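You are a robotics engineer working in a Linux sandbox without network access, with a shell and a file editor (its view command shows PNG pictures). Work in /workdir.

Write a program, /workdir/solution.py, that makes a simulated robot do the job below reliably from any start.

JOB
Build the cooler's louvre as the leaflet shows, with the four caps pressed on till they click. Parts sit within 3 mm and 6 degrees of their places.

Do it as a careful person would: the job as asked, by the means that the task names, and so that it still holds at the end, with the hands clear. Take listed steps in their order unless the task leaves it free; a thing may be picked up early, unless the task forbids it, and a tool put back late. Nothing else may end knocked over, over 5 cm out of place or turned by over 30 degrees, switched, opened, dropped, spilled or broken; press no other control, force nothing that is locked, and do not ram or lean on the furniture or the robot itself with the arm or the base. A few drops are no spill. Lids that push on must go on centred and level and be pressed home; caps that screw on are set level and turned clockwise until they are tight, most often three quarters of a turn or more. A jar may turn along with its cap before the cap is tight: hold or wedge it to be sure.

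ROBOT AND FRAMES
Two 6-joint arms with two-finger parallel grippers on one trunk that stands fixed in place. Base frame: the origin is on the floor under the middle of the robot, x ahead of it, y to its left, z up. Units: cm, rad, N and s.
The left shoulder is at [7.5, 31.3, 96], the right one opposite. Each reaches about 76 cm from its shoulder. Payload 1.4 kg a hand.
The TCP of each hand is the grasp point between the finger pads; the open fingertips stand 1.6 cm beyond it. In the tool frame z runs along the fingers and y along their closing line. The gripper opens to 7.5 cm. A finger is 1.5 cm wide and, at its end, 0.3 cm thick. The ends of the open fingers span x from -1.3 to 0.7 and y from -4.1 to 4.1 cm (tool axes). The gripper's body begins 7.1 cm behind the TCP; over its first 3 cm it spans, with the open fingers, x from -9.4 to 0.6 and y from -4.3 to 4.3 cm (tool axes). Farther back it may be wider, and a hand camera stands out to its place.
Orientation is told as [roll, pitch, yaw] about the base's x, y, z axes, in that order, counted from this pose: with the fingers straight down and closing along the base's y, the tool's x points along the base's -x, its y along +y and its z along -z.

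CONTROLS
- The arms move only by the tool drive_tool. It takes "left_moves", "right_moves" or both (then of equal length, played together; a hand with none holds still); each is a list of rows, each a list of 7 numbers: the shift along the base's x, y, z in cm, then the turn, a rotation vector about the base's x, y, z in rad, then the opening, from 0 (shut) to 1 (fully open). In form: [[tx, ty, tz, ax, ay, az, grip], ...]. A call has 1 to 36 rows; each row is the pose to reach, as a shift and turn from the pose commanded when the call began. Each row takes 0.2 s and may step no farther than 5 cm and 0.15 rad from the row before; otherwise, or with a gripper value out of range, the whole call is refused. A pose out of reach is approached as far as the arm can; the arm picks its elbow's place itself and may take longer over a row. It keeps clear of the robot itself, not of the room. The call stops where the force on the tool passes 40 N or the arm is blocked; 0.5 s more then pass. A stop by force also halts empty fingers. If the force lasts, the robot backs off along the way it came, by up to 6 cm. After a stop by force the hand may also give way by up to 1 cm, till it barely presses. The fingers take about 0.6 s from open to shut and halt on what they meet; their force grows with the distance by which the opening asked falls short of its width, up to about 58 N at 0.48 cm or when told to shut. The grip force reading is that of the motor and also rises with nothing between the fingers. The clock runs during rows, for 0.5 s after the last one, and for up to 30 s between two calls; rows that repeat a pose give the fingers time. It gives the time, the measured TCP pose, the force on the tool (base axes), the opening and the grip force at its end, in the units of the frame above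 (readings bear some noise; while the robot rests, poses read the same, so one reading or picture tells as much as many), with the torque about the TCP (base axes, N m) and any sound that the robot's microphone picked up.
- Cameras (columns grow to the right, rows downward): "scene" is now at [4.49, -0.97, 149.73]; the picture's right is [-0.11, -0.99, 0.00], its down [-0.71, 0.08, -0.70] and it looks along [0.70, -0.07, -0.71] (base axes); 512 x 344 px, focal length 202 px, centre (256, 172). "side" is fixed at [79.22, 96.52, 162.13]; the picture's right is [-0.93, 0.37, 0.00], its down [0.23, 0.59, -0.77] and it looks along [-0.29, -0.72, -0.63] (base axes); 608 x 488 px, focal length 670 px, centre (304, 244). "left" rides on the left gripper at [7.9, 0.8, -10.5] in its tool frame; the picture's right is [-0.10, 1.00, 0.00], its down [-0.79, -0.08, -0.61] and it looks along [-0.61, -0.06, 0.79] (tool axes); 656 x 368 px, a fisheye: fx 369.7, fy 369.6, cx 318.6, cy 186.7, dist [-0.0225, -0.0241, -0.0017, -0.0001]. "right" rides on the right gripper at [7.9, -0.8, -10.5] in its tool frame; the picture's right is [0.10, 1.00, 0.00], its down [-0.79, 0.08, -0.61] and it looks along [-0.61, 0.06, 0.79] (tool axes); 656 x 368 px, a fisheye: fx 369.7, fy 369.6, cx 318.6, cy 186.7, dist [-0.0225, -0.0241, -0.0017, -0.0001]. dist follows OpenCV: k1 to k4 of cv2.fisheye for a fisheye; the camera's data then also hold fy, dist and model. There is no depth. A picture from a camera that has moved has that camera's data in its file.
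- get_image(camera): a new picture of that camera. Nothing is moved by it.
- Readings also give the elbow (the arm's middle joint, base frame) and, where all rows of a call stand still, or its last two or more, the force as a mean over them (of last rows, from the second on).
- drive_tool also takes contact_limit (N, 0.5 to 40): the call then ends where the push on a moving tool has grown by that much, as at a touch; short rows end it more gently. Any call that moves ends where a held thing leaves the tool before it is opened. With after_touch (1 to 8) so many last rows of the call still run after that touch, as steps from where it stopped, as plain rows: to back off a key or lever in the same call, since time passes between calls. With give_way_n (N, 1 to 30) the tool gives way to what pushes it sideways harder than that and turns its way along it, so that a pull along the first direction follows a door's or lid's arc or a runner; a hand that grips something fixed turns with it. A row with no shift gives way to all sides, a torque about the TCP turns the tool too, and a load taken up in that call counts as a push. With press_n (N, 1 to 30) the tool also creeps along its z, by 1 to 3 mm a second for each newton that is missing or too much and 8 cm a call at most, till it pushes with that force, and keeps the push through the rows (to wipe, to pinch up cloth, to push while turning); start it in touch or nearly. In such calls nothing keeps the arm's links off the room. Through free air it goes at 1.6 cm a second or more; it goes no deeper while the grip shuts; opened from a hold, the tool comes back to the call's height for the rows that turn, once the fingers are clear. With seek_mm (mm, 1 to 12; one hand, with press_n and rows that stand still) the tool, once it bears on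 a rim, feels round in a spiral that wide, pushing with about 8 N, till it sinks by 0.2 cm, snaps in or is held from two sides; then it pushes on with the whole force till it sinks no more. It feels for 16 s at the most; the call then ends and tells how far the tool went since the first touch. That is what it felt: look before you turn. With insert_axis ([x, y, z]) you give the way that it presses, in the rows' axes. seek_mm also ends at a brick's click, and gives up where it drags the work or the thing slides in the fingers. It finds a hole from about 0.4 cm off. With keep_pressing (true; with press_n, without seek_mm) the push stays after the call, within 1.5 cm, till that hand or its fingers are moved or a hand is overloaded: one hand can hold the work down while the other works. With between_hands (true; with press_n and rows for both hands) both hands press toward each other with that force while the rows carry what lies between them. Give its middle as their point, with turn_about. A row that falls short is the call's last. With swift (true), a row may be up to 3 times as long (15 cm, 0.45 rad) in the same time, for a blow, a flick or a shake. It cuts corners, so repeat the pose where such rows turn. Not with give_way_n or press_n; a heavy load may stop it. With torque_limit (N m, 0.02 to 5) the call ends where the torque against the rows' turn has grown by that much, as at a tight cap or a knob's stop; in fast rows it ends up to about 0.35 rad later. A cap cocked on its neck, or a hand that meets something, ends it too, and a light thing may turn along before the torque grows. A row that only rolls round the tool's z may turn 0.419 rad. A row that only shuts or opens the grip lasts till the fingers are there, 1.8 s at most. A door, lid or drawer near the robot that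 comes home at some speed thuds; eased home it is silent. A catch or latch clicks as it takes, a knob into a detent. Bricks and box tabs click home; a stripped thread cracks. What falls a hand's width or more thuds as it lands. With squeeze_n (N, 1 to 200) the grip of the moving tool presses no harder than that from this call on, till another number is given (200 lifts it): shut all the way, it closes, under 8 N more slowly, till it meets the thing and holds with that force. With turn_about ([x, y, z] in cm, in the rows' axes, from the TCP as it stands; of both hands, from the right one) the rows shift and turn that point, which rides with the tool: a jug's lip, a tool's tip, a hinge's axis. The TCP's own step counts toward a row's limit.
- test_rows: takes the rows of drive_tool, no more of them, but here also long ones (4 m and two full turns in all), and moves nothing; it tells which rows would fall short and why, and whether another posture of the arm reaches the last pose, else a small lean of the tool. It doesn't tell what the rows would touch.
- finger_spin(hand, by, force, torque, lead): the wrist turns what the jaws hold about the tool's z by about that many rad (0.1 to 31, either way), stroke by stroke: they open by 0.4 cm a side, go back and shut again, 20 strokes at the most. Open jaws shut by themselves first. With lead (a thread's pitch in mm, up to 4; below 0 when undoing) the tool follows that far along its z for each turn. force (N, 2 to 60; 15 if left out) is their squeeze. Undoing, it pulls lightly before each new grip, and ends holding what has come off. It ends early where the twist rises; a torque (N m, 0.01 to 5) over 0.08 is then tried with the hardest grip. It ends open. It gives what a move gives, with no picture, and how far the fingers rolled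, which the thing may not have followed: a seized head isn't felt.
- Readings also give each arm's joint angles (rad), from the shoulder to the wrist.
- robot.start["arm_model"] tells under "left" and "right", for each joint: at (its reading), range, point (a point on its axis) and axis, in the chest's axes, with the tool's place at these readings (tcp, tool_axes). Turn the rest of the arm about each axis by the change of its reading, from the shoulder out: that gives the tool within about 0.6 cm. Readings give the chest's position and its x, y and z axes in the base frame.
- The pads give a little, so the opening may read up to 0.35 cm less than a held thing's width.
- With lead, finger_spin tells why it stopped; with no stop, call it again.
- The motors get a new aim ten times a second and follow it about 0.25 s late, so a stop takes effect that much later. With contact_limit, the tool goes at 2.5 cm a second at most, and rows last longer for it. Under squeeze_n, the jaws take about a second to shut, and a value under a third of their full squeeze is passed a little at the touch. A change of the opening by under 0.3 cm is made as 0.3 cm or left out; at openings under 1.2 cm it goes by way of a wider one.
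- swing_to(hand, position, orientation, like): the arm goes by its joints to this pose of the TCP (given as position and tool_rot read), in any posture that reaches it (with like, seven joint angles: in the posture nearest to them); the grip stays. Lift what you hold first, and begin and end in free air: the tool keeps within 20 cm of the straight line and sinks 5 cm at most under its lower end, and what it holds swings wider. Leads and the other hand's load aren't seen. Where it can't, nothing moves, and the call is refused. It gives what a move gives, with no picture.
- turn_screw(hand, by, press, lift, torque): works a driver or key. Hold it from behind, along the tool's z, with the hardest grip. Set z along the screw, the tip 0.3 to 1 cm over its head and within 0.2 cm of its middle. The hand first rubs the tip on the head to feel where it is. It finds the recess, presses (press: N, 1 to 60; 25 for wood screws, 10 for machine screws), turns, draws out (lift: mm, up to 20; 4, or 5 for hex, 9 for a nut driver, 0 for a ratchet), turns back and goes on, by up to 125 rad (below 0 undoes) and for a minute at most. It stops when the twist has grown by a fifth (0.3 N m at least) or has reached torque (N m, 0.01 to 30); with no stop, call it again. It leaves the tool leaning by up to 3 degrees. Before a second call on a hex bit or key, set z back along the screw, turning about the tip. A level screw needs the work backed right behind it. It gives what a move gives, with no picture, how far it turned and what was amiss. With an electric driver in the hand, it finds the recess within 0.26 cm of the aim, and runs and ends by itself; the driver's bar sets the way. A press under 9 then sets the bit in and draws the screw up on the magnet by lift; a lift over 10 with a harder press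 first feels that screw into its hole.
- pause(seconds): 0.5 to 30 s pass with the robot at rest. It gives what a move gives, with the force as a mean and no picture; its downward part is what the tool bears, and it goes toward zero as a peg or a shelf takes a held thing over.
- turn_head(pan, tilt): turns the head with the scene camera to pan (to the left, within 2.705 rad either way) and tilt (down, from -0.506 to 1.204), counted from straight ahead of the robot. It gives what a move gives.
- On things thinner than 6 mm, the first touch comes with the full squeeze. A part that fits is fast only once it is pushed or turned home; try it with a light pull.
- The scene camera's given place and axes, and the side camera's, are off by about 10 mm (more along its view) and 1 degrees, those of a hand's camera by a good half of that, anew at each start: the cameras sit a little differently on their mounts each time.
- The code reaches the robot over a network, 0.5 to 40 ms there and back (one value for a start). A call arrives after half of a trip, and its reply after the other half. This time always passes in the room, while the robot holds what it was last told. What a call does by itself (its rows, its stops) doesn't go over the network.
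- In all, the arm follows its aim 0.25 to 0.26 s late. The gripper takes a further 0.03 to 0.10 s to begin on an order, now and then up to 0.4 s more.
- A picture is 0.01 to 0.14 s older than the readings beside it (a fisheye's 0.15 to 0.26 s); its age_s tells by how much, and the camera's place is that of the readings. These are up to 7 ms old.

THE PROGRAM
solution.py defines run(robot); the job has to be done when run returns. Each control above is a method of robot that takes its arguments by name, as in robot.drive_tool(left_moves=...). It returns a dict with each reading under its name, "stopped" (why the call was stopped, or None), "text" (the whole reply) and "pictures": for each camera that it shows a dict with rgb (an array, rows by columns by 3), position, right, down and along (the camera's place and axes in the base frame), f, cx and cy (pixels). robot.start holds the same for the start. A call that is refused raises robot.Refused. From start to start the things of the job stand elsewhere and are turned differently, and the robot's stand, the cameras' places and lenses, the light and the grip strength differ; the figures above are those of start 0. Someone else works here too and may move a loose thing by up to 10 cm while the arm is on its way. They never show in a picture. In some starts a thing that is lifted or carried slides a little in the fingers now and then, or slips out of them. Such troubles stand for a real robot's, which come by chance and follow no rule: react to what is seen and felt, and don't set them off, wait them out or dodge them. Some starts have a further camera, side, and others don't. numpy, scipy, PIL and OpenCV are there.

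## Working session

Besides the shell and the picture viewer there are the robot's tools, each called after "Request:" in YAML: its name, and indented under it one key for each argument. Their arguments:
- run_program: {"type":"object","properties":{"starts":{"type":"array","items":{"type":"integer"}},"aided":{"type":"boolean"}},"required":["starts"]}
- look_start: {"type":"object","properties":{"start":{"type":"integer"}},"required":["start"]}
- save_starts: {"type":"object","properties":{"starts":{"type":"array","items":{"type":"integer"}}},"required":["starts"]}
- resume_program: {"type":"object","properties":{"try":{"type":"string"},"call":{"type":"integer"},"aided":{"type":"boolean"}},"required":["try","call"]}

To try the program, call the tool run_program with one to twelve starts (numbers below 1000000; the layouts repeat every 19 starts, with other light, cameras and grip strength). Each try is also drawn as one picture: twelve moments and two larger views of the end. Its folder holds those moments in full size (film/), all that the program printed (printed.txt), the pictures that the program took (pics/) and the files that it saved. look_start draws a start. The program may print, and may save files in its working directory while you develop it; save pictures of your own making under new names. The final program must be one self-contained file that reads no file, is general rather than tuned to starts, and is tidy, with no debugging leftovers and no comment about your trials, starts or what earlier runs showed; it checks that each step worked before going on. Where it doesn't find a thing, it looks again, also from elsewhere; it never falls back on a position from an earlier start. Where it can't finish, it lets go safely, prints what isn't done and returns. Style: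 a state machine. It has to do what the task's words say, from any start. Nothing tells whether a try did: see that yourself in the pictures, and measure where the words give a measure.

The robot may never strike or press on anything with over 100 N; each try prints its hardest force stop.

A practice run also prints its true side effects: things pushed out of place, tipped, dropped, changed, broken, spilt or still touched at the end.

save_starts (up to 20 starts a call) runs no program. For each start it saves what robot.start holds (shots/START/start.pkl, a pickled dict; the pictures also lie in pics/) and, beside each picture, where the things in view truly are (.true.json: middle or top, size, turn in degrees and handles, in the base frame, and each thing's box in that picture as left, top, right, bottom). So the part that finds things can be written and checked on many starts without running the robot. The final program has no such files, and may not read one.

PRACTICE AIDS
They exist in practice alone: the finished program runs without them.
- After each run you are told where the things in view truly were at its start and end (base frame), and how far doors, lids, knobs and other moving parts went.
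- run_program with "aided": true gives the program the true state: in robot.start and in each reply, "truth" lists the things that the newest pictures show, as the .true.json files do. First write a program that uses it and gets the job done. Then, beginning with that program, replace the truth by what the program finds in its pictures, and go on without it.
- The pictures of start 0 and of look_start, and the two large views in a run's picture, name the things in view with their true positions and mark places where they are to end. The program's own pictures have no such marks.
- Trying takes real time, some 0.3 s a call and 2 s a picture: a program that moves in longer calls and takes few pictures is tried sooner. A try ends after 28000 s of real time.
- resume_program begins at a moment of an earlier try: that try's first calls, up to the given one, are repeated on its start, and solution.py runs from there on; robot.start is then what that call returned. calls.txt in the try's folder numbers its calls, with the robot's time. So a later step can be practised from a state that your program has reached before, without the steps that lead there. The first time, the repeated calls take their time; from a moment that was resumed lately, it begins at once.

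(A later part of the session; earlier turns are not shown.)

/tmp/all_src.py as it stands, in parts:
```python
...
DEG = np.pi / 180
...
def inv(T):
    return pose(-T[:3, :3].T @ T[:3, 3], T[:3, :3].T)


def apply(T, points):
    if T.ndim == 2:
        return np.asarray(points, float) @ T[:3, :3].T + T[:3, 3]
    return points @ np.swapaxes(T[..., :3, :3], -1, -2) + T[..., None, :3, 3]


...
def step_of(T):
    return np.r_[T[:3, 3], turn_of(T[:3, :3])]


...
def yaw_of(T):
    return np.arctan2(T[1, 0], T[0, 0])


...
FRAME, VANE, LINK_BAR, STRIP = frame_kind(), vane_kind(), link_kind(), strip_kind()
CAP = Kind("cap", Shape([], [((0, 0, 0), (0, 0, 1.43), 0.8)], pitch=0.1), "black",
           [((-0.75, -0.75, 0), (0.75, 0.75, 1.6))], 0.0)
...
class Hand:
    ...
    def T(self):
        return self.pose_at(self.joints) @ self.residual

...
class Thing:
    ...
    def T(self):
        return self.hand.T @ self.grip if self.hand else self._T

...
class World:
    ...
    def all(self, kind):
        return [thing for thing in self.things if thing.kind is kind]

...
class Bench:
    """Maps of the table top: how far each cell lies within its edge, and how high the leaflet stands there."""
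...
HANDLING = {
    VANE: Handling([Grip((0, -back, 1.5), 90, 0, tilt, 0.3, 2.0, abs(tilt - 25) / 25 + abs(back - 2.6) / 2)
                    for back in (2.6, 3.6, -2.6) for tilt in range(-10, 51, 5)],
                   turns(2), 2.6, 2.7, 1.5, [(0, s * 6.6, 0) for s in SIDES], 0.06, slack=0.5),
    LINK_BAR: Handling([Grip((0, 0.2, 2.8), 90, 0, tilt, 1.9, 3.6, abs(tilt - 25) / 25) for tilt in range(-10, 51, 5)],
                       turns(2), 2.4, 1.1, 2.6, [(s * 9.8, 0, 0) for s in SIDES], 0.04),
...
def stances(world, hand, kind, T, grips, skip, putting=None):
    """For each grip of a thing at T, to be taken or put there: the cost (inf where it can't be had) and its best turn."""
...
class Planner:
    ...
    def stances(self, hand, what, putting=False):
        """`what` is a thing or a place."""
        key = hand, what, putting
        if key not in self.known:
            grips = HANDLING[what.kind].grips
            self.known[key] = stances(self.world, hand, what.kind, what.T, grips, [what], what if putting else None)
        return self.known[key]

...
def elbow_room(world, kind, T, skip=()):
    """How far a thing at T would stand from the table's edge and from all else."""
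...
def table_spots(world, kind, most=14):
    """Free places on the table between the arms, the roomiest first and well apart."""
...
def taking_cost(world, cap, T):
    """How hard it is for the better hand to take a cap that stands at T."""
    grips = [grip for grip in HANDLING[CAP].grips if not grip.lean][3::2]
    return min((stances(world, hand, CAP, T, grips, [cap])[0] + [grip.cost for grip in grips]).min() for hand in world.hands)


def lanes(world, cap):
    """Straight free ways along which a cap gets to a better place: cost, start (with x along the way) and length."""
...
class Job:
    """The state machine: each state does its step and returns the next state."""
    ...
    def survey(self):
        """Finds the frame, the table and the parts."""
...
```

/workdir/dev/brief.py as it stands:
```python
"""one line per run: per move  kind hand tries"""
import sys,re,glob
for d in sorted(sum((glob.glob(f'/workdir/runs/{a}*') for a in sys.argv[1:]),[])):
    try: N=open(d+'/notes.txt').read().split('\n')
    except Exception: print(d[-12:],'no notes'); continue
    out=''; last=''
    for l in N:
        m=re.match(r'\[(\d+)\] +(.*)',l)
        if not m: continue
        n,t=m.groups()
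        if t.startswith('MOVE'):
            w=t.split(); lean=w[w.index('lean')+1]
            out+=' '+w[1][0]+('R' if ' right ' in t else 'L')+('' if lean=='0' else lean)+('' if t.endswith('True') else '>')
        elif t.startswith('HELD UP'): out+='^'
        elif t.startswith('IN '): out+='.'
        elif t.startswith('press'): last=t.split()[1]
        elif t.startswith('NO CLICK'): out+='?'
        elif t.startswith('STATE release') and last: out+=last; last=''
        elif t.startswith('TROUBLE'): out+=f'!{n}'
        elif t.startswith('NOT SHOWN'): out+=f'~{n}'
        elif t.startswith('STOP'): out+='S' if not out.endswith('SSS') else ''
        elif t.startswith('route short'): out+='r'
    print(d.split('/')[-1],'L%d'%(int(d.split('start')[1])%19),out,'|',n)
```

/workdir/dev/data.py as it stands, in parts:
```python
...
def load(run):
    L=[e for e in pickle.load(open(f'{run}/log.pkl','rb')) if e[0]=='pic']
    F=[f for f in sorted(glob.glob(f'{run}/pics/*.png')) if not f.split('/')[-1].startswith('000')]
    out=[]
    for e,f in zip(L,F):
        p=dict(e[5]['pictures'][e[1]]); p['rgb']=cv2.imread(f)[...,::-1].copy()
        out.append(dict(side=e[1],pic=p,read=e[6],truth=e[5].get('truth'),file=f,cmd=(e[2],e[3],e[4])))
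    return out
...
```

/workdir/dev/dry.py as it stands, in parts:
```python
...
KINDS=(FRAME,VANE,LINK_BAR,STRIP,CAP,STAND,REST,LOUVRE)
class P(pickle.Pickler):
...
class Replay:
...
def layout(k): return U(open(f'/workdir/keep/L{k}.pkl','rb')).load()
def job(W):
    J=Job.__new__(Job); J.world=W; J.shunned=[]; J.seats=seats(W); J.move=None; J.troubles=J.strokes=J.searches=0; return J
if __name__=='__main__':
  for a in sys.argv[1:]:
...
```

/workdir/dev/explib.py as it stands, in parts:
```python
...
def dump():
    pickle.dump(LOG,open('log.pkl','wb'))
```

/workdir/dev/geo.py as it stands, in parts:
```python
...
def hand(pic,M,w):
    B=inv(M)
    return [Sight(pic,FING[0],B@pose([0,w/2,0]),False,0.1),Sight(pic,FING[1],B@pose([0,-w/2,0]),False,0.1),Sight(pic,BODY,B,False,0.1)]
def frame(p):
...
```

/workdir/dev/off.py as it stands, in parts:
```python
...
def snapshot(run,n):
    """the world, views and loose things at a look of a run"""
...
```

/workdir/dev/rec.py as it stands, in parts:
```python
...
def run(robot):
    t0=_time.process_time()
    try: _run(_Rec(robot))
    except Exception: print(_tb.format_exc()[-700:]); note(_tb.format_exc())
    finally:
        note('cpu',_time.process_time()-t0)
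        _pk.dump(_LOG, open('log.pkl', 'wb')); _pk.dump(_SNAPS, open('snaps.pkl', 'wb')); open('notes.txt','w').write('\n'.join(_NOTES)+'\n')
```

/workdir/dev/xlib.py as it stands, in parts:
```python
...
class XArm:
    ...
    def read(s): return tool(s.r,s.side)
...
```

Request:
run_program:
  starts: [119,121,105,106,108,112,113,98]

```text
start 119: the program ran to its end; ended at 1549 s after 647 calls; force stops 0; side effects: none; picture: runs/023_start119/film.png
truly, at the start (base frame, cm): vane middle [27.6, 31.3, 75.4], turned -47.0 degrees; vane middle [29.6, 29.2, 75.4], turned -47.0 degrees; vane middle [31.5, 27.2, 75.4], turned -47.0 degrees; vane middle [33.4, 25.2, 75.4], turned -47.0 degrees; vane middle [35.3, 23.1, 75.4], turned -47.0 degrees; vane middle [37.3, 21.1, 75.4], turned -47.0 degrees; vane middle [39.2, 19.1, 75.4], turned -47.0 degrees; vane middle [41.1, 17.0, 75.4], turned -47.0 degrees; link bar middle [58.7, -40.0, 75.2], turned -47.0 degrees; keeper strip middle [64.9, -30.7, 74.8], turned -47.0 degrees; keeper strip middle [68.8, -27.0, 74.8], turned -47.0 degrees; press cap middle [60.2, -47.8, 73.9], turned 130.0 degrees; press cap middle [53.2, -40.5, 73.9], turned 78.0 degrees; press cap middle [39.9, -27.1, 73.9], turned -2.0 degrees; vane stand middle [34.4, 24.1, 73.8], turned -47.0 degrees; louvre frame middle [46.0, -6.3, 76.7], turned -51.0 degrees
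truly, at the end (base frame, cm): vane middle [39.7, 1.3, 76.2], turned -51.0 degrees; vane middle [41.5, -0.9, 76.2], turned -51.0 degrees; vane middle [43.3, -3.1, 76.2], turned -51.0 degrees; vane middle [45.0, -5.2, 76.2], turned -51.0 degrees; vane middle [46.8, -7.4, 76.2], turned -51.0 degrees; vane middle [48.6, -9.5, 76.2], turned -51.0 degrees; vane middle [50.3, -11.7, 76.2], turned -51.0 degrees; vane middle [52.1, -13.9, 76.2], turned -51.0 degrees; link bar middle [45.9, -6.2, 77.6], turned -51.0 degrees; keeper strip middle [51.7, -1.6, 78.2], turned -51.0 degrees; keeper strip middle [40.1, -11.1, 78.2], turned -51.0 degrees; press cap middle [59.4, -11.0, 79.5], turned 178.0 degrees; press cap middle [74.8, -25.1, 73.9], turned -94.0 degrees; press cap middle [32.4, -1.5, 79.5], turned 131.0 degrees; press cap middle [44.1, 7.9, 79.5], turned 37.0 degrees; vane stand middle [34.5, 24.0, 73.8], turned -46.0 degrees
A step failed: the cap is not where it was.
A step failed: the cap is not where it was.
A step failed: the cap is not where it was.
No cap that a hand can bring to its seat was found.
Not done: 1 x cap

start 121: the program ran to its end; ended at 1691 s after 789 calls; force stops 0; side effects: none; picture: runs/023_start121/film.png
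truly, at the start (base frame, cm): vane middle [56.7, 39.5, 77.3], turned -98.0 degrees; vane middle [56.3, 36.7, 77.3], turned -98.0 degrees; vane middle [56.0, 34.0, 77.3], turned -98.0 degrees; vane middle [55.6, 31.2, 77.3], turned -98.0 degrees; vane middle [55.2, 28.4, 77.3], turned -98.0 degrees; vane middle [54.8, 25.7, 77.3], turned -98.0 degrees; vane middle [54.4, 22.9, 77.3], turned -98.0 degrees; vane middle [54.0, 20.1, 77.3], turned -98.0 degrees; link bar middle [41.2, -32.6, 77.1], turned -97.0 degrees; keeper strip middle [49.8, -36.6, 76.7], turned -71.0 degrees; keeper strip middle [54.9, -34.8, 76.7], turned -71.0 degrees; press cap middle [68.9, -35.4, 75.8], turned -121.0 degrees; press cap middle [68.0, -13.5, 75.8], turned 175.0 degrees; press cap middle [61.3, -51.8, 75.8], turned 52.0 degrees; press cap middle [78.4, -43.4, 75.8], turned -166.0 degrees; strip rest middle [52.3, -35.7, 75.6], turned -71.0 degrees
truly, at the end (base frame, cm): vane middle [57.9, 7.0, 78.0], turned -92.0 degrees; vane middle [57.7, 4.2, 78.0], turned -92.0 degrees; vane middle [57.6, 1.4, 78.0], turned -92.0 degrees; vane middle [57.5, -1.4, 78.0], turned -92.0 degrees; vane middle [57.4, -4.2, 78.0], turned -92.0 degrees; vane middle [57.1, -9.8, 78.0], turned -92.0 degrees; vane middle [57.0, -12.6, 78.0], turned -92.0 degrees; vane middle [57.2, -7.0, 78.0], turned -92.0 degrees; link bar middle [57.5, -2.8, 79.4], turned -92.0 degrees; keeper strip middle [64.9, -3.1, 80.1], turned -92.0 degrees; keeper strip middle [50.0, -2.5, 80.1], turned 88.0 degrees; press cap middle [65.4, 9.1, 81.4], turned -56.0 degrees; press cap middle [49.5, -14.7, 81.4], turned 169.0 degrees; press cap middle [50.4, 9.7, 81.4], turned 117.0 degrees; press cap middle [64.5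, -15.3, 81.4], turned -145.0 degrees; strip rest middle [52.3, -35.7, 75.6], turned -71.0 degrees
The louvre is built.

start 105: the program ran to its end; ended at 1097 s after 518 calls; force stops 0; side effects: none; picture: runs/023_start105/film.png
truly, at the start (base frame, cm): vane middle [48.6, 33.1, 76.7], turned -66.0 degrees; vane middle [49.7, 30.5, 76.7], turned -66.0 degrees; vane middle [50.8, 28.0, 76.7], turned -66.0 degrees; vane middle [52.0, 25.4, 76.7], turned -66.0 degrees; vane middle [53.1, 22.8, 76.7], turned -66.0 degrees; vane middle [54.2, 20.3, 76.7], turned -66.0 degrees; vane middle [55.3, 17.7, 76.7], turned -66.0 degrees; vane middle [56.5, 15.1, 76.7], turned -66.0 degrees; link bar middle [44.5, -33.0, 76.5], turned -82.0 degrees; keeper strip middle [62.9, -40.1, 76.1], turned -99.0 degrees; keeper strip middle [68.2, -40.9, 76.1], turned -99.0 degrees; press cap middle [39.4, -28.1, 75.2], turned 94.0 degrees; press cap middle [56.3, -36.6, 75.2], turned 146.0 degrees; press cap middle [45.2, -51.0, 75.2], turned -179.0 degrees; vane stand middle [52.5, 24.1, 75.1], turned -66.0 degrees
truly, at the end (base frame, cm): vane middle [58.1, -8.7, 77.5], turned -92.0 degrees; vane middle [58.2, -5.9, 77.5], turned -92.0 degrees; vane middle [58.3, -3.1, 77.5], turned -92.0 degrees; vane middle [58.4, -0.3, 77.5], turned -92.0 degrees; vane middle [58.5, 2.5, 77.5], turned -92.0 degrees; vane middle [58.0, -11.5, 77.5], turned -92.0 degrees; vane middle [57.9, -14.3, 77.5], turned -92.0 degrees; vane middle [57.8, -17.1, 77.5], turned -92.0 degrees; link bar middle [58.2, -7.2, 78.9], turned -92.0 degrees; keeper strip middle [62.9, -39.8, 76.1], turned -100.0 degrees; keeper strip middle [65.6, -7.5, 79.5], turned -92.0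 degrees; press cap middle [42.6, 11.8, 75.2], turned 132.0 degrees; press cap middle [39.4, -28.1, 75.2], turned 94.0 degrees; press cap middle [56.3, -36.6, 75.2], turned 146.0 degrees; press cap middle [45.2, -51.0, 75.2], turned -179.0 degrees; vane stand middle [52.1, 24.9, 75.1], turned -66.0 degrees
No keeper strip that a hand can bring to its seat was found.
Not done: 1 x keeper strip, 4 x cap

start 106: the program ran to its end; ended at 999 s after 514 calls; force stops 0; side effects: none; picture: runs/023_start106/film.png
truly, at the start (base frame, cm): vane middle [50.5, 43.1, 76.0], turned -84.0 degrees; vane middle [50.8, 40.3, 76.0], turned -84.0 degrees; vane middle [51.1, 37.6, 76.0], turned -84.0 degrees; vane middle [51.4, 34.8, 76.0], turned -84.0 degrees; vane middle [51.7, 32.0, 76.0], turned -84.0 degrees; vane middle [52.0, 29.2, 76.0], turned -84.0 degrees; vane middle [52.3, 26.4, 76.0], turned -84.0 degrees; vane middle [52.6, 23.6, 76.0], turned -84.0 degrees; link bar middle [46.2, -25.8, 75.8], turned 99.0 degrees; keeper strip middle [56.2, -34.1, 75.4], turned -85.0 degrees; keeper strip middle [61.6, -33.6, 75.4], turned -85.0 degrees; press cap middle [42.7, 3.4, 74.5], turned 2.0 degrees; press cap middle [62.5, -15.7, 74.5], turned -48.0 degrees; press cap middle [69.8, -31.1, 74.5], turned -112.0 degrees; press cap middle [72.4, -5.1, 74.5], turned -78.0 degrees; strip rest middle [58.9, -33.9, 74.3], turned -85.0 degrees
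truly, at the end (base frame, cm): vane middle [55.3, 8.7, 76.8], turned -84.0 degrees; vane middle [55.9, 3.1, 76.8], turned -84.0 degrees; vane middle [56.7, -5.2, 76.8], turned -84.0 degrees; vane middle [57.0, -8.1, 76.8], turned -84.0 degrees; vane middle [56.4, -2.5, 76.8], turned -84.0 degrees; vane middle [56.2, 0.3, 76.8], turned -84.0 degrees; vane middle [55.6, 5.9, 76.8], turned -84.0 degrees; vane middle [55.1, 11.5, 76.8], turned -84.0 degrees; link bar middle [56.0, 1.7, 78.2], turned 96.0 degrees; keeper strip middle [48.5, 1.0, 78.8], turned 96.0 degrees; keeper strip middle [63.4, 2.6, 78.8], turned -84.0 degrees; press cap middle [62.3, 14.6, 80.1], turned 29.0 degrees; press cap middle [47.3, 13.1, 80.1], turned -16.0 degrees; press cap middle [64.7, -9.7, 80.1], turned -99.0 degrees; press cap middle [49.8, -11.2, 80.1], turned -81.0 degrees; vane stand middle [51.5, 33.4, 74.4], turned -83.0 degrees
The louvre is built.

start 108: the program ran to its end; ended at 1135 s after 564 calls; force stops 0; side effects: none; picture: runs/023_start108/film.png
truly, at the start (base frame, cm): vane middle [55.4, 45.0, 76.3], turned -85.0 degrees; vane middle [55.6, 42.2, 76.3], turned -85.0 degrees; vane middle [55.9, 39.5, 76.3], turned -85.0 degrees; vane middle [56.2, 36.7, 76.3], turned -85.0 degrees; vane middle [56.4, 33.9, 76.3], turned -85.0 degrees; vane middle [56.7, 31.1, 76.3], turned -85.0 degrees; vane middle [57.0, 28.3, 76.3], turned -85.0 degrees; vane middle [57.2, 25.5, 76.3], turned -85.0 degrees; link bar middle [43.2, -38.6, 76.1], turned -78.0 degrees; keeper strip middle [52.2, -27.0, 75.7], turned -93.0 degrees; keeper strip middle [57.5, -27.3, 75.7], turned -93.0 degrees; press cap middle [38.6, -0.1, 74.8], turned -5.0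 degrees; press cap middle [38.9, -8.3, 74.8], turned 101.0 degrees; press cap middle [60.9, -42.6, 74.8], turned -101.0 degrees; strip rest middle [54.8, -27.1, 74.6], turned -93.0 degrees; vane stand middle [56.3, 35.3, 74.7], turned -85.0 degrees
truly, at the end (base frame, cm): vane middle [54.8, 11.8, 77.0], turned -88.0 degrees; vane middle [55.0, 6.2, 77.0], turned -88.0 degrees; vane middle [55.2, 0.6, 77.0], turned -88.0 degrees; vane middle [55.3, -5.0, 77.0], turned -88.0 degrees; vane middle [55.3, -2.2, 77.0], turned -88.0 degrees; vane middle [55.1, 3.4, 77.0], turned -88.0 degrees; vane middle [54.9, 9.0, 77.0], turned -88.0 degrees; vane middle [54.7, 14.6, 77.0], turned -88.0 degrees; link bar middle [55.0, 4.9, 78.4], turned -88.0 degrees; keeper strip middle [47.6, 4.7, 79.1], turned -88.0 degrees; keeper strip middle [62.5, 5.2, 79.1], turned -88.0 degrees; press cap middle [63.0, -7.1, 80.4], turned 8.0 degrees; press cap middle [62.1, 17.3, 80.4], turned 144.0 degrees; press cap middle [48.0, -7.6, 80.4], turned -63.0 degrees; vane stand middle [56.3, 35.2, 74.7], turned -84.0 degrees; strip rest middle [54.8, -27.1, 74.6], turned -93.0 degrees
The louvre is built.

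start 112: the program ran to its end; ended at 1280 s after 609 calls; force stops 0; side effects: none; picture: runs/023_start112/film.png
truly, at the start (base frame, cm): vane middle [48.2, 37.8, 77.2], turned -93.0 degrees; vane middle [48.0, 35.0, 77.2], turned -93.0 degrees; vane middle [47.9, 32.2, 77.2], turned -93.0 degrees; vane middle [47.8, 29.4, 77.2], turned -93.0 degrees; vane middle [47.6, 26.6, 77.2], turned -93.0 degrees; vane middle [47.5, 23.8, 77.2], turned -93.0 degrees; vane middle [47.4, 21.0, 77.2], turned -93.0 degrees; vane middle [47.2, 18.2, 77.2], turned -93.0 degrees; link bar middle [46.5, -39.6, 77.0], turned 117.0 degrees; keeper strip middle [58.5, -32.0, 76.6], turned -106.0 degrees; keeper strip middle [63.6, -33.5, 76.6], turned -106.0 degrees; press cap middle [71.8, -5.0, 75.7], turned -152.0 degrees; press cap middle [75.3, -14.8, 75.7], turned 38.0 degrees; press cap middle [71.3, -15.1, 75.7], turned 118.0 degrees; press cap middle [47.6, -20.4, 75.7], turned 75.0 degrees; vane stand middle [47.7, 28.0, 75.7], turned -93.0 degrees
truly, at the end (base frame, cm): vane middle [56.7, 6.1, 78.0], turned -86.0 degrees; vane middle [57.1, 0.5, 78.0], turned -86.0 degrees; vane middle [57.5, -5.1, 78.0], turned -86.0 degrees; vane middle [57.8, -10.6, 78.0], turned -86.0 degrees; vane middle [57.7, -7.8, 78.0], turned -86.0 degrees; vane middle [57.3, -2.3, 78.0], turned -86.0 degrees; vane middle [56.9, 3.3, 78.0], turned -86.0 degrees; vane middle [56.6, 8.9, 78.0], turned -86.0 degrees; link bar middle [57.2, -0.8, 79.4], turned 94.0 degrees; keeper strip middle [49.8, -1.3, 80.0], turned -86.0 degrees; keeper strip middle [64.8, -0.3, 80.0], turned -86.0 degrees; press cap middle [69.6, -10.1, 75.7], turned -146.0 degrees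; press cap middle [48.9, 10.8, 81.3], turned 80.0 degrees; press cap middle [65.5, -12.5, 81.3], turned 103.0 degrees; press cap middle [63.9, 11.8, 81.3], turned 110.0 degrees; vane stand middle [47.7, 28.1, 75.7], turned -92.0 degrees
A step failed: the fingers can't get at the cap.
A step failed: the fingers missed the cap.
No cap that a hand can bring to its seat was found.
Not done: 1 x cap

start 113: the program ran to its end; ended at 1166 s after 550 calls; force stops 0; side effects: none; picture: runs/023_start113/film.png
truly, at the start (base frame, cm): vane middle [51.0, 27.4, 77.2], turned -99.0 degrees; vane middle [50.6, 24.7, 77.2], turned -99.0 degrees; vane middle [50.1, 21.9, 77.2], turned -99.0 degrees; vane middle [49.7, 19.1, 77.2], turned -99.0 degrees; vane middle [49.2, 16.4, 77.2], turned -99.0 degrees; vane middle [48.8, 13.6, 77.2], turned -99.0 degrees; vane middle [48.3, 10.8, 77.2], turned -99.0 degrees; vane middle [47.9, 8.1, 77.2], turned -99.0 degrees; link bar middle [41.5, -31.7, 77.0], turned -105.0 degrees; keeper strip middle [52.9, -43.7, 76.6], turned -92.0 degrees; keeper strip middle [58.3, -43.9, 76.6], turned -92.0 degrees; press cap middle [67.1, -38.0, 75.7], turned 118.0 degrees; press cap middle [64.2, -32.8, 75.7], turned -67.0 degrees; vane stand middle [49.5, 17.8, 75.7], turned -99.0 degrees; strip rest middle [55.6, -43.8, 75.5], turned -92.0 degrees
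truly, at the end (base frame, cm): vane middle [57.4, -4.9, 78.0], turned -93.0 degrees; vane middle [57.1, -10.4, 78.0], turned -93.0 degrees; vane middle [57.0, -13.2, 78.0], turned -93.0 degrees; vane middle [57.2, -7.6, 78.0], turned -93.0 degrees; vane middle [57.5, -2.1, 78.0], turned -93.0 degrees; vane middle [56.8, -16.0, 78.0], turned -93.0 degrees; vane middle [56.7, -18.8, 78.0], turned -93.0 degrees; vane middle [56.6, -21.6, 78.0], turned -93.0 degrees; link bar middle [57.0, -11.9, 79.4], turned -93.0 degrees; keeper strip middle [49.7, -11.5, 80.0], turned 87.0 degrees; keeper strip middle [64.5, -12.3, 80.0], turned -93.0 degrees; press cap middle [49.0, -23.7, 81.3], turned -114.0 degrees; press cap middle [65.2, 0.0, 81.3], turned -86.0 degrees; press cap middle [64.0, -24.4, 81.3], turned 124.0 degrees; press cap middle [50.2, 0.7, 81.3], turned -26.0 degrees; strip rest middle [55.6, -43.8, 75.5], turned -92.0 degrees
The louvre is built.

start 98: the program ran to its end; ended at 1235 s after 592 calls; force stops 0; side effects: none; picture: runs/023_start98/film.png
truly, at the start (base frame, cm): vane middle [58.4, 26.7, 76.4], turned -127.0 degrees; vane middle [56.8, 24.4, 76.4], turned -127.0 degrees; vane middle [55.1, 22.2, 76.4], turned -127.0 degrees; vane middle [53.4, 19.9, 76.4], turned -127.0 degrees; vane middle [51.8, 17.7, 76.4], turned -127.0 degrees; vane middle [50.1, 15.4, 76.4], turned -127.0 degrees; vane middle [48.4, 13.2, 76.4], turned -127.0 degrees; vane middle [46.8, 10.9, 76.4], turned -127.0 degrees; link bar middle [40.6, -56.8, 76.2], turned 70.0 degrees; keeper strip middle [51.1, -47.7, 75.8], turned -104.0 degrees; keeper strip middle [56.3, -49.0, 75.8], turned -104.0 degrees; press cap middle [45.7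, -36.4, 74.9], turned -20.0 degrees; press cap middle [40.4, -13.2, 74.9], turned 58.0 degrees; press cap middle [36.2, -43.5, 74.9], turned -163.0 degrees; press cap middle [64.0, -39.3, 74.9], turned 88.0 degrees; strip rest middle [53.7, -48.4, 74.7], turned -104.0 degrees
truly, at the end (base frame, cm): vane middle [56.2, -6.6, 77.1], turned -97.0 degrees; vane middle [55.8, -9.4, 77.1], turned -97.0 degrees; vane middle [55.5, -12.2, 77.1], turned -97.0 degrees; vane middle [55.2, -14.9, 77.1], turned -97.0 degrees; vane middle [54.8, -17.7, 77.1], turned -97.0 degrees; vane middle [54.5, -20.5, 77.1], turned -97.0 degrees; vane middle [54.2, -23.3, 77.1], turned -97.0 degrees; vane middle [53.8, -26.1, 77.1], turned -97.0 degrees; link bar middle [55.0, -16.3, 78.5], turned 83.0 degrees; keeper strip middle [62.4, -17.3, 79.2], turned -97.0 degrees; keeper strip middle [47.5, -15.4, 79.2], turned -97.0 degrees; press cap middle [61.0, -29.4, 80.5], turned -12.0 degrees; press cap middle [46.1, -27.6, 80.5], turned 21.0 degrees; press cap middle [49.0, -3.3, 80.5], turned -106.0 degrees; press cap middle [63.9, -5.1, 80.5], turned 115.0 degrees; strip rest middle [53.7, -48.4, 74.7], turned -104.0 degrees
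The louvre is built.
```

```bash
cd /workdir; python3 dev/brief.py 023; grep -B4 -A1 TROUBLE runs/023_start119/notes.txt | grep -v STATE | cut -c1-150; echo; grep "MOVE [kc]\|STROKE\|TROUBLE\|found" runs/023_start1{05,12}/notes.txt -h | cut -c1-150
```

```text
023_start105 L10  kR-35>. cR>. vR. vR. vR^. vL^. vL. vL. vL. vL. lR. kR-35. | 518
023_start106 L11  kR>. vL. vL. vL. vL. vL. vL. vL. vL. lR. kR35. kR. cL.20 cR.20 cR.25 cR.15 | 514
023_start108 L13  kR>. cL>. vL. vL. vL^ vL. vL. vL. vL.. vL. lR. kR-35. kR. cL.15 cL.15 cR.5 cR.20 | 564
023_start112 L17  kR>. cR>!148 cR>!177 vL^^. vL. vL. vL. vL. vL. vL. vL. lR. kR-35. kR. cL.5 cR.5 cR.20 | 609
023_start113 L18  kR>. cR>. vR. vR. vR. vL. vL. vL. vL. vL. lR. kR-35. kR. cR.10 cR.15 cR.20 cR.25 | 550
023_start119 L5  vR. vR. vR. vR. vR. vL. vL. vL. lR. kR35. cR>!311 cR>!334 cR>!359 kR35. cR.15 cR.20 cR.15 | 647
023_start121 L7  kR>. vL^. vR. vL. vL. vL. vL. vL. vL. vL. lR. kR35^^. kR. cR.15 cR>. cL.20 cR^5 cR.15 | 789
023_start98 L3  vL. vR. vL. vR. vL. vR. vL. vR. vL. vL. vL. vL. lR. kR-35. kR-35. cR.15 cR.15 cR.25 cR.20 | 592
[308]   look r:F0.00/0 L0.00/0 t0.64/85 c0.92 x [ 0.09 -0.02  0.08 -0.02  0.04  0.01]
[308] take right cap [-0.2   0.02 -2.63  0.    0.01  0.  ]
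[310] home 2 [0.03 0.03 0.08]
[311]   look r:F0.00/0 L0.00/0 t0.50/28 c0.00 x [ 0.32 -0.06  0.21  0.03  0.1   0.03]
[311] TROUBLE the cap is not where it was
--
[332]   look r:F0.00/0 L0.00/0 t0.59/97 c1.00 x [ 0.08 -0.01  0.11 -0.07  0.02  0.01]
[332] take right cap [-0.2   0.14 -2.72 -0.    0.01 -0.  ]
[333] home 1 [0.04 0.08 0.11]
[334]   look r:F0.00/0 L0.00/0 t0.47/28 c0.00 x [ 0.17  0.01  0.07  0.08 -0.02  0.01]
[334] TROUBLE the cap is not where it was
--
[355]   look r:F0.00/0 L0.00/0 t0.70/97 c1.00 x [-0.09 -0.05  0.06 -0.18  0.08 -0.  ]
[355] take right cap [-0.35  0.23 -2.63 -0.    0.   -0.01]
[358] home 3 [0.02 0.03 0.14]
[359]   look r:F0.00/0 L0.00/0 t0.42/28 c0.00 x [ 0.19  0.02  0.07  0.09 -0.03  0.01]
[359] TROUBLE the cap is not where it was

[18] found [8, 2, 1, 4] [72.27 -4.6 ]q0.93/243 c0.92 [ 53.9  -36.72]q0.92/264 c0.91 [ 37.03 -27.87]q0.87/165 c0.91 [ 42.6  -50.96]q0.85/167 c0.88
[18] MOVE keeper strip right 9.48 lean -35 tilt -24.18 [ 60.31 -40.26] [ 60.31 -40.26] False
[25] STROKE inf [72.27 -4.6 ] 5.78 -108.01 7.50 60.00
[85] MOVE cap right 2.58 lean 0 tilt 51.00 [ 69.77 -11.61] [41. 12.] False
[470] MOVE keeper strip right 4.87 lean -35 tilt 8.18 [ 65.61 -41.24] [63.6  -7.91] True
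[18] found [8, 2, 1, 4] [ 72.26 -14.01]q0.95/247 c0.99 [72.76 -3.96]q0.93/234 c0.94 [ 76.57 -13.52]q0.92/258 c0.96 [ 48.88 -19.8 ]q0.92/268 c0.95
[18] MOVE keeper strip right 9.14 lean 0 tilt -20.00 [ 60.05 -31.17] [ 60.05 -31.17] False
[25] STROKE 8.06 [72.76 -3.96] 7.26 -100.22 4.50 60.00
[60] STROKE inf [ 76.57 -13.52] 5.36 -115.22 6.00 60.00
[115] MOVE cap right 3.79 lean 0 tilt 51.00 [72.09 -8.41] [41. 10.] False
[148] TROUBLE the fingers can't get at the cap
[149] MOVE cap right 5.46 lean 0 tilt 48.00 [72.16 -8.33] [41. 10.] False
[177] TROUBLE the fingers missed the cap
[455] MOVE keeper strip right 5.48 lean -35 tilt 24.18 [ 65.27 -32.47] [65.56  0.63] True
[481] MOVE keeper strip right 2.53 lean 0 tilt 30.00 [ 60.05 -31.14] [50.61 -0.62] True
[516] MOVE cap left 1.40 lean 0 tilt 45.00 [ 48.88 -19.8 ] [64.54 12.78] True
[547] MOVE cap right 1.71 lean 0 tilt 54.00 [ 73.96 -19.1 ] [49.6  11.54] True
[575] MOVE cap right 2.24 lean 0 tilt 54.00 [ 72.26 -14.01] [ 66.58 -11.53] True
```

```bash
cd /workdir/dev; cat >> rec.py <<'EOF'
# the job's state at each choice
import io as _io
_KEPT=[]; _JOBS={}
class _P(_pk.Pickler):
    def persistent_id(s,o):
        if isinstance(o,Kind): return ('kind',o.name)
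        if isinstance(o,_Rec): return ('robot',)
        if isinstance(o,View): return ('view',o.hand.side)
        if isinstance(o,dict) and 'text' in o: return ('reply',)
        if isinstance(o,Bench):
            if not any(o.__dict__ is k for k in _KEPT): _KEPT.append(o.__dict__)
            return ('bench',len(_KEPT)-1)
        if isinstance(o,Grip): return next((('grip',k.name,h.grips.index(o)) for k,h in HANDLING.items() if o in h.grips),None)
        if isinstance(o,type) and o.__name__ in globals() and o.__module__==Job.__module__: return ('class',o.__name__)
def _keeping(name):
    old=getattr(Job,name)
    def f(self):
        b=_io.BytesIO(); _P(b).dump(self); _JOBS[len(_LOG)-1,name]=b.getvalue()
        try: return old(self)
        finally:
            if name=='report': _pk.dump((_KEPT,_JOBS),open('jobs.pkl','wb'))
    f.__name__=name; setattr(Job,name,f)
for _n in ('choose','sweep','carry','report'): _keeping(_n)
EOF
sed -i "s/_pk.dump(_LOG, open('log.pkl', 'wb'));/_pk.dump((_KEPT,_JOBS),open('jobs.pkl','wb')); _pk.dump(_LOG, open('log.pkl', 'wb'));/" rec.py
python3 - <<'EOF'
s=open('dry.py').read()
s=s.replace("if __name__=='__main__':","""def job_at(run,n=10**9,name='choose'):
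    import io,core
    kept,jobs=pickle.load(open(f'/workdir/runs/{run}/jobs.pkl','rb')); K={k.name:k for k in KINDS}
    class V(pickle.Unpickler):
        def persistent_load(s,p):
            if p[0]=='kind': return K[p[1]]
            if p[0]=='grip': return HANDLING[K[p[1]]].grips[p[2]]
            if p[0]=='class': return getattr(core,p[1])
            if p[0]=='bench': b=Bench.__new__(Bench); b.__dict__.update(kept[p[1]]); return b
    J=V(io.BytesIO(jobs[max(k for k in jobs if k[1]==name and k[0]<=n)])).load()
    for h,g in zip(J.world.hands,layout(0).hands): h.first_view=g.first_view
    return J
def old_job(run,n):
    W,V,_=snapshot(run,n); R=Job(Replay(run)); R.survey(); W.bench=R.world.bench; J=job(W); J.seats=R.seats
    for t in W.things:
        if t.seated: t.place=min((s for s in J.seats if s.kind is t.kind),key=lambda s:np.linalg.norm((s.T-t.T)[:3,3]))
    return J
if __name__=='__main__':""")
open('dry.py','w').write(s)
EOF
tail -8 ../runs/023_start105/notes.txt | cut -c1-100
cat > t37.py <<'EOF'
from dry import *
S=pickle.load(open('../runs/023_start105/snaps.pkl','rb'))
J=old_job('023_start105',max(S)); W=J.world
st=min(W.all(STRIP),key=lambda t:t.T[1,3]); seat=[s for s in J.seats if s.kind is STRIP][1]
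G=HANDLING[STRIP].grips
for h in W.hands:
    a=stances(W,h,STRIP,st.T,G,[st])[0]; b=stances(W,h,STRIP,seat.T,G,[st],seat)[0]
    for lean in (0,35,-35):
        m=np.array([g.lean==lean for g in G]); print(h.side,lean,'take',np.isfinite(a[m]).sum(),'put',np.isfinite(b[m]).sum(),(a+b)[m].min())
        if h.side=='right': print(np.c_[a[m].reshape(9,7),b[m].reshape(9,7)].round(1))
print([(s.T[:2,3],yaw_of(s.T)) for s in table_spots(W,STRIP)])
EOF
python3 t37.py
```

```text
[512] IN [ 0.04 -0.04  1.05  0.    0.01 -0.  ] [-0.3  1.  -0.4]
[512] STATE release
[516]   look r:F0.84/203 L0.41/1081 t0.83/447 l:F0.80/672 L0.84/1282 t0.92/240 c1.00 x [ 0.12  0.08 
[516] LEFT keeper strip [ 0.11  0.06  0.08 -0.02  0.01 -0.01]
[516] STATE choose
[516] STATE finish
[518] STATE report
[518] cpu 157.29
left 0 take 0 put 6 inf
left 35 take 0 put 35 inf
left -35 take 0 put 11 inf
right 0 take 0 put 42 inf
[[inf inf inf inf inf inf inf inf inf inf 0.5 0.4 0.4 0.5]
 [inf inf inf inf inf inf inf inf inf inf 1.2 0.7 0.8 1. ]
 [inf inf inf inf inf inf inf inf inf inf 1.2 0.3 0.4 0.4]
 [inf inf inf inf inf inf inf inf inf inf 3.  0.7 0.8 1. ]
 [inf inf inf inf inf inf inf 3.  inf inf inf 0.7 0.3 0.4]
 [inf inf inf inf inf inf inf 2.1 3.2 inf inf 1.5 0.8 0.9]
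 [inf inf inf inf inf inf inf 1.6 2.  5.7 inf 2.8 0.3 0.4]
 [inf inf inf inf inf inf inf 1.6 1.8 2.6 inf inf 1.  0.9]
 [inf inf inf inf inf inf inf 1.5 1.4 1.6 5.7 inf 1.  0.3]]
right 35 take 0 put 15 inf
[[inf inf inf inf inf inf inf inf inf inf inf inf inf inf]
 [inf inf inf inf inf inf inf inf inf inf inf inf inf inf]
 [inf inf inf inf inf inf inf 7.9 inf inf inf inf inf inf]
 [inf inf inf inf inf inf inf 3.4 inf inf inf inf inf inf]
 [inf inf inf inf inf inf inf 2.6 6.4 inf inf inf inf inf]
 [inf inf inf inf inf inf inf 2.1 3.3 inf inf inf inf inf]
 [inf inf inf inf inf inf inf 1.9 2.6 7.2 inf inf inf inf]
 [inf inf inf inf inf inf inf 1.9 2.2 3.3 inf inf inf inf]
 [inf inf inf inf inf inf inf 1.8 2.1 2.6 inf inf inf inf]]
right -35 take 0 put 60 inf
[[inf inf inf inf inf inf inf 1.  1.3 1.3 1.3 1.3 1.4 1.4]
 [inf inf inf inf inf inf inf 1.  1.3 1.3 1.3 1.3 1.3 1.4]
 [inf inf inf inf inf inf inf 1.  1.3 1.3 1.3 1.3 1.3 1.4]
 [inf inf inf inf inf inf inf 1.  1.3 1.3 1.3 1.3 1.3 1.4]
 [inf inf inf inf inf inf inf 1.3 1.3 1.3 1.3 1.3 1.3 1.3]
 [inf inf inf inf inf inf inf 2.3 1.2 1.2 1.3 1.3 1.3 1.3]
 [inf inf inf inf inf inf inf inf 1.2 1.2 1.2 1.3 1.3 1.3]
 [inf inf inf inf inf inf inf inf 1.4 1.2 1.2 1.2 1.3 1.3]
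 [inf inf inf inf inf inf inf inf 2.1 1.2 1.2 1.2 1.3 1.3]]
[(array([41., -6.]), np.float64(1.5707963267948966)), (array([ 41., -10.]), np.float64(1.5707963267948966)), (array([60.5, 36. ]), np.float64(2.356194490192345)), (array([38., -8.]), np.float64(1.5707963267948966)), (array([ 41., -14.]), np.float64(1.5707963267948966)), (array([ 47., -36.]), np.float64(0.7853981633974483)), (array([ 41., -18.]), np.float64(1.5707963267948966)), (array([ 38., -12.]), np.float64(1.5707963267948966)), (array([ 41., -22.]), np.float64(1.5707963267948966)), (array([ 41., -26.]), np.float64(1.5707963267948966)), (array([ 41., -30.]), np.float64(1.5707963267948966)), (array([ 41., -34.]), np.float64(1.5707963267948966)), (array([32., 34.]), np.float64(2.356194490192345)), (array([60.5, 32. ]), np.float64(2.356194490192345))]
```

```bash
cd /workdir/dev; awk -F'[][]' '$2>=18 && $2<=86' ../runs/023_start105/notes.txt | grep -v "STATE\|home" | cut -c1-170 | (head -8; echo; tail -12); cat > t37.py <<'EOF'
from dry import *
S=pickle.load(open('../runs/023_start105/snaps.pkl','rb'))
for n in (20,85,470,max(S)):
    n=min(k for k in S if k>=n)
    print(n,[(t[0][:6],step_of(t[1]).round(2)) for t in S[n]['things'] if t[0] in ('keeper strip','strip rest','frame')])
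EOF
python3 t37.py
```

```text
[18] found [8, 2, 1, 4] [72.27 -4.6 ]q0.93/243 c0.92 [ 53.9  -36.72]q0.92/264 c0.91 [ 37.03 -27.87]q0.87/165 c0.91 [ 42.6  -50.96]q0.85/167 c0.88
[18] MOVE keeper strip right 9.48 lean -35 tilt -24.18 [ 60.31 -40.26] [ 60.31 -40.26] False
[20]   look r:F0.00/0 L0.00/0 t0.98/413 c1.00 x [ 0.09 -0.12 -0.16 -0.   -0.03 -0.02]
[20] take right keeper strip [ 0.88 -0.17 -3.07 -0.01  0.   -0.  ]
[22]   look r:F0.00/0 L0.00/0 t0.98/399 c1.00 x [ 0.06 -0.07 -0.11 -0.   -0.03 -0.01]
[22] take right keeper strip [ 0.08 -0.03 -0.08  0.   -0.01  0.  ]
[23] down [ 0.18 -0.1  -0.12  0.01 -0.01 -0.  ] [-0.5  0.2  0.1]
[24] shut 1.63 27.30 [-0.01 -0.29  0.04  0.01 -0.   -0.  ]

20 [('frame', array([56.11, -7.51, 74.02, -0.  , -0.  , -1.62])), ('keeper', array([ 60.31, -40.26,  74.62,   0.  ,   0.  ,   1.39])), ('keeper', array([ 65.61, -41.24,  74.62,   0.  ,   0.  ,   1.39])), ('strip ', array([ 62.96, -40.75,  73.42,   0.  ,   0.  ,   1.39]))]
85 [('frame', array([56.11, -7.51, 74.02, -0.  , -0.  , -1.62])), ('keeper', array([ 60.31, -40.26,  74.62,   0.  ,   0.  ,   1.39])), ('keeper', array([ 65.61, -41.24,  74.62,   0.  ,   0.  ,   1.39])), ('strip ', array([ 62.96, -40.75,  73.42,   0.  ,   0.  ,   1.39]))]
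470 [('frame', array([56.11, -7.51, 74.02, -0.  , -0.  , -1.62])), ('keeper', array([ 60.25, -40.14,  74.1 ,  -0.03,   0.02,   1.38])), ('keeper', array([ 65.61, -41.24,  74.62,   0.  ,   0.  ,   1.39])), ('strip ', array([ 62.96, -40.75,  73.42,   0.  ,   0.  ,   1.39]))]
516 [('frame', array([56.11, -7.51, 74.02, -0.  , -0.  , -1.62])), ('keeper', array([ 60.25, -40.14,  74.1 ,  -0.03,   0.02,   1.38])), ('keeper', array([63.6 , -7.91, 77.92,  0.  ,  0.  ,  1.52])), ('strip ', array([ 62.96, -40.75,  73.42,   0.  ,   0.  ,   1.39]))]
```

```bash
cd /workdir/dev; awk -F'[][]' '$2>=25 && $2<=180' ../runs/023_start112/notes.txt | grep -v "STATE\|look\|lower\|line" | cut -c1-130; cat > t37.py <<'EOF'
from dry import *
S=pickle.load(open('../runs/023_start112/snaps.pkl','rb'))
J=old_job('023_start112',min(k for k in S if k>177)); W=J.world
with open('/tmp/j.pkl','wb') as f:
    for h in W.hands: h.robot=h.reply=None
    P(f).dump(J)
for c in W.all(CAP):
    print(c.T[:3,3],apply(inv(W.frame.T),c.T[:3,3]),taking_cost(W,c,c.T),elbow_room(W,CAP,c.T,[c]),[(round(a,1),round(yaw_of(b)/DEG),l) for a,b,l in lanes(W,c)][:4])
EOF
python3 t37.py
```

```text
[25] STROKE 8.06 [72.76 -3.96] 7.26 -100.22 4.50 60.00
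[30] sweep cap [-0.02 -0.03  0.  ] True tip [-1.05  0.1   3.68] True [ 0.9 -0.4 -0.9]
[36] sweep cap [-0.07 -0.1   0.  ] True tip [-1.84  0.1   1.42] True [-1.4 -1.   0.4]
[41] sweep cap [-0.07 -0.12  0.  ] True tip [-1.96 -0.25 -0.13] True [ 0.4  0.5 -0.3]
[50] sweep cap [ 1.95 -0.04  0.  ] True tip [ 2.11 -0.36  0.  ] True [ 0.1  0.3 -1.6]
[56] sweep cap [4.27 0.01 0.  ] True tip [4.5  0.12 0.01] True [ 0.6 -0.4 -0.4]
[60] sweep cap [4.49 0.13 0.  ] True tip [ 4.65 -0.24  2.65] True [ 2.9 -0.6 -2. ]
[60] STROKE inf [ 76.57 -13.52] 5.36 -115.22 6.00 60.00
[64] sweep cap [ 0.12 -0.18  0.  ] True tip [-1.88 -0.4   4.11] True [ 0.8 -0.4 -0.1]
[70] sweep cap [ 0.1  -0.23  0.  ] True tip [-1.82 -0.28  1.35] True [-0.2  0.1  0.1]
[75] sweep cap [ 0.11 -0.23  0.  ] True tip [-1.71 -0.3  -0.02] True [-0.8 -1.  -1.4]
[84] sweep cap [ 2.49 -0.21  0.  ] True tip [ 2.53 -0.33 -0.03] True [ 0.5  0.3 -0.1]
[90] sweep cap [ 4.98 -0.1   0.  ] True tip [ 4.97 -0.21  0.05] True [-0.3  0.4 -1.1]
[94] sweep cap [6.04 0.05 0.  ] True tip [ 6.2  -0.17 -0.28] True [ 1.3 -0.1 -0.8]
[98] sweep cap [6.16 0.02 0.  ] True tip [ 6.27 -0.56  2.53] True [-0.5  0.2 -1.3]
[104] home 1 [0.08 0.05 0.09]
[111] IN [ 0.01  0.1  -0.03  0.01 -0.01  0.  ] [0.2 0.2 0. ]
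[115] LEFT keeper strip [-0.03 -0.   -0.18  0.02  0.    0.01]
[115] MOVE cap right 3.79 lean 0 tilt 51.00 [72.09 -8.41] [41. 10.] False
[122] take right cap [ 0.18 -0.07 -2.71 -0.   -0.   -0.  ]
[124] home 2 [0.06 0.07 0.16]
[124] take right cap [-0.06 -0.07 -0.16 -0.    0.   -0.  ]
[125] down [-0.51 -0.18 -1.18 -0.01  0.02 -0.  ] [ 0.5 -0.4  1. ]
[130] home 4 [0.04 0.04 0.09]
[130] take right cap [ 0.04  0.04  0.09  0.01 -0.    0.  ]
[131] down [-0.61 -0.17 -1.16 -0.    0.03  0.  ] [2.8 0.8 1.4]
[135] home 3 [0.   0.01 0.11]
[135] take right cap [-0.    0.01  0.11 -0.   -0.   -0.  ]
[136] down [-0.52 -0.15 -1.11 -0.01  0.02 -0.  ] [-1.8  0.   1.6]
[138] home 1 [0.03 0.03 0.11]
[138] take right cap [-0.03 -0.03 -0.11 -0.    0.   -0.  ]
[139] down [-0.53 -0.2  -1.11 -0.01  0.03 -0.  ] [-0.7  0.3  0.9]
[141] home 1 [0.02 0.03 0.09]
[141] take right cap [-0.02  0.03 -0.09 -0.    0.    0.  ]
[142] down [-0.56 -0.17 -1.13 -0.01  0.03  0.  ] [ 0.7 -0.4  1.2]
[145] home 2 [0.01 0.01 0.06]
[145] take right cap [ 0.01  0.01  0.06 -0.   -0.   -0.  ]
[146] down [-0.57 -0.18 -1.14 -0.    0.03  0.  ] [2.6 0.8 0.6]
[148] home 1 [0.04 0.02 0.09]
[148] TROUBLE the fingers can't get at the cap
[149] MOVE cap right 5.46 lean 0 tilt 48.00 [72.16 -8.33] [41. 10.] False
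[155] take right cap [ 0.13 -0.19 -2.08  0.    0.    0.  ]
[156] home 1 [0.02 0.04 0.06]
[156] take right cap [ 0.02 -0.04  0.06  0.    0.   -0.  ]
[157] down [-0.27 -0.09 -0.62 -0.    0.02 -0.  ] [-1.8 -0.7  1.1]
[159] home 1 [0.06 0.02 0.15]
[159] take right cap [-0.06 -0.02  0.15  0.   -0.    0.  ]
[160] down [-0.22 -0.08 -0.65 -0.    0.01  0.  ] [-0.5 -1.   0.9]
[162] home 1 [0.06 0.02 0.09]
[162] take right cap [ 0.06  0.02  0.09 -0.01 -0.    0.  ]
[163] down [-0.19 -0.05 -0.66 -0.    0.01  0.  ] [-1.2 -0.3  0.3]
[167] home 3 [0.08 0.04 0.15]
[167] take right cap [ 0.08  0.04  0.15  0.   -0.    0.  ]
[168] down [-0.16 -0.09 -0.64 -0.    0.01  0.  ] [-0.7 -0.1  0.4]
[173] home 4 [0.01 0.07 0.08]
[173] take right cap [-0.01 -0.07 -0.08  0.    0.   -0.  ]
[174] down [-0.19 -0.09 -0.67  0.    0.01  0.  ] [0.1 0.7 0.1]
[175] shut 0.00 44.60 [-0.08  0.09  0.11  0.01  0.01  0.  ]
[177] TROUBLE the fingers missed the cap
[178] MOVE vane left 4.42 lean 0 tilt 50.00 [47.88 30.06] [58.9  -9.76] True
[180] take left vane [ 0.18  0.26 -2.4   0.01  0.   -0.  ]
[ 72.256 -14.015  74.591] [15.149 12.953 -0.6  ] 2.2603461198785357 2.357245091334459 [(np.float64(1.6), -115, np.float64(3.0)), (np.float64(1.7), -130, np.float64(3.0)), (np.float64(1.8), -100, np.float64(3.0)), (np.float64(3.2), -25, np.float64(3.0))]
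[72.25  -8.314 74.529] [ 9.468 13.422 -0.661] inf 2.824528287589704 []
[ 73.962 -19.1    74.591] [20.359 14.229 -0.6  ] 1.5404370878526175 3.654796426984499 [(np.float64(1.6), -160, np.float64(3.0)), (np.float64(1.6), -145, np.float64(3.0)), (np.float64(1.6), -130, np.float64(3.0)), (np.float64(1.6), 155, np.float64(3.0))]
[ 48.876 -19.801  74.591] [ 18.968 -10.828  -0.6  ] 0.7000063647008912 3.313391248850032 [(np.float64(1.0), 20, np.float64(3.0)), (np.float64(1.0), -175, np.float64(3.0)), (np.float64(1.0), -160, np.float64(3.0)), (np.float64(1.0), 5, np.float64(3.0))]
```

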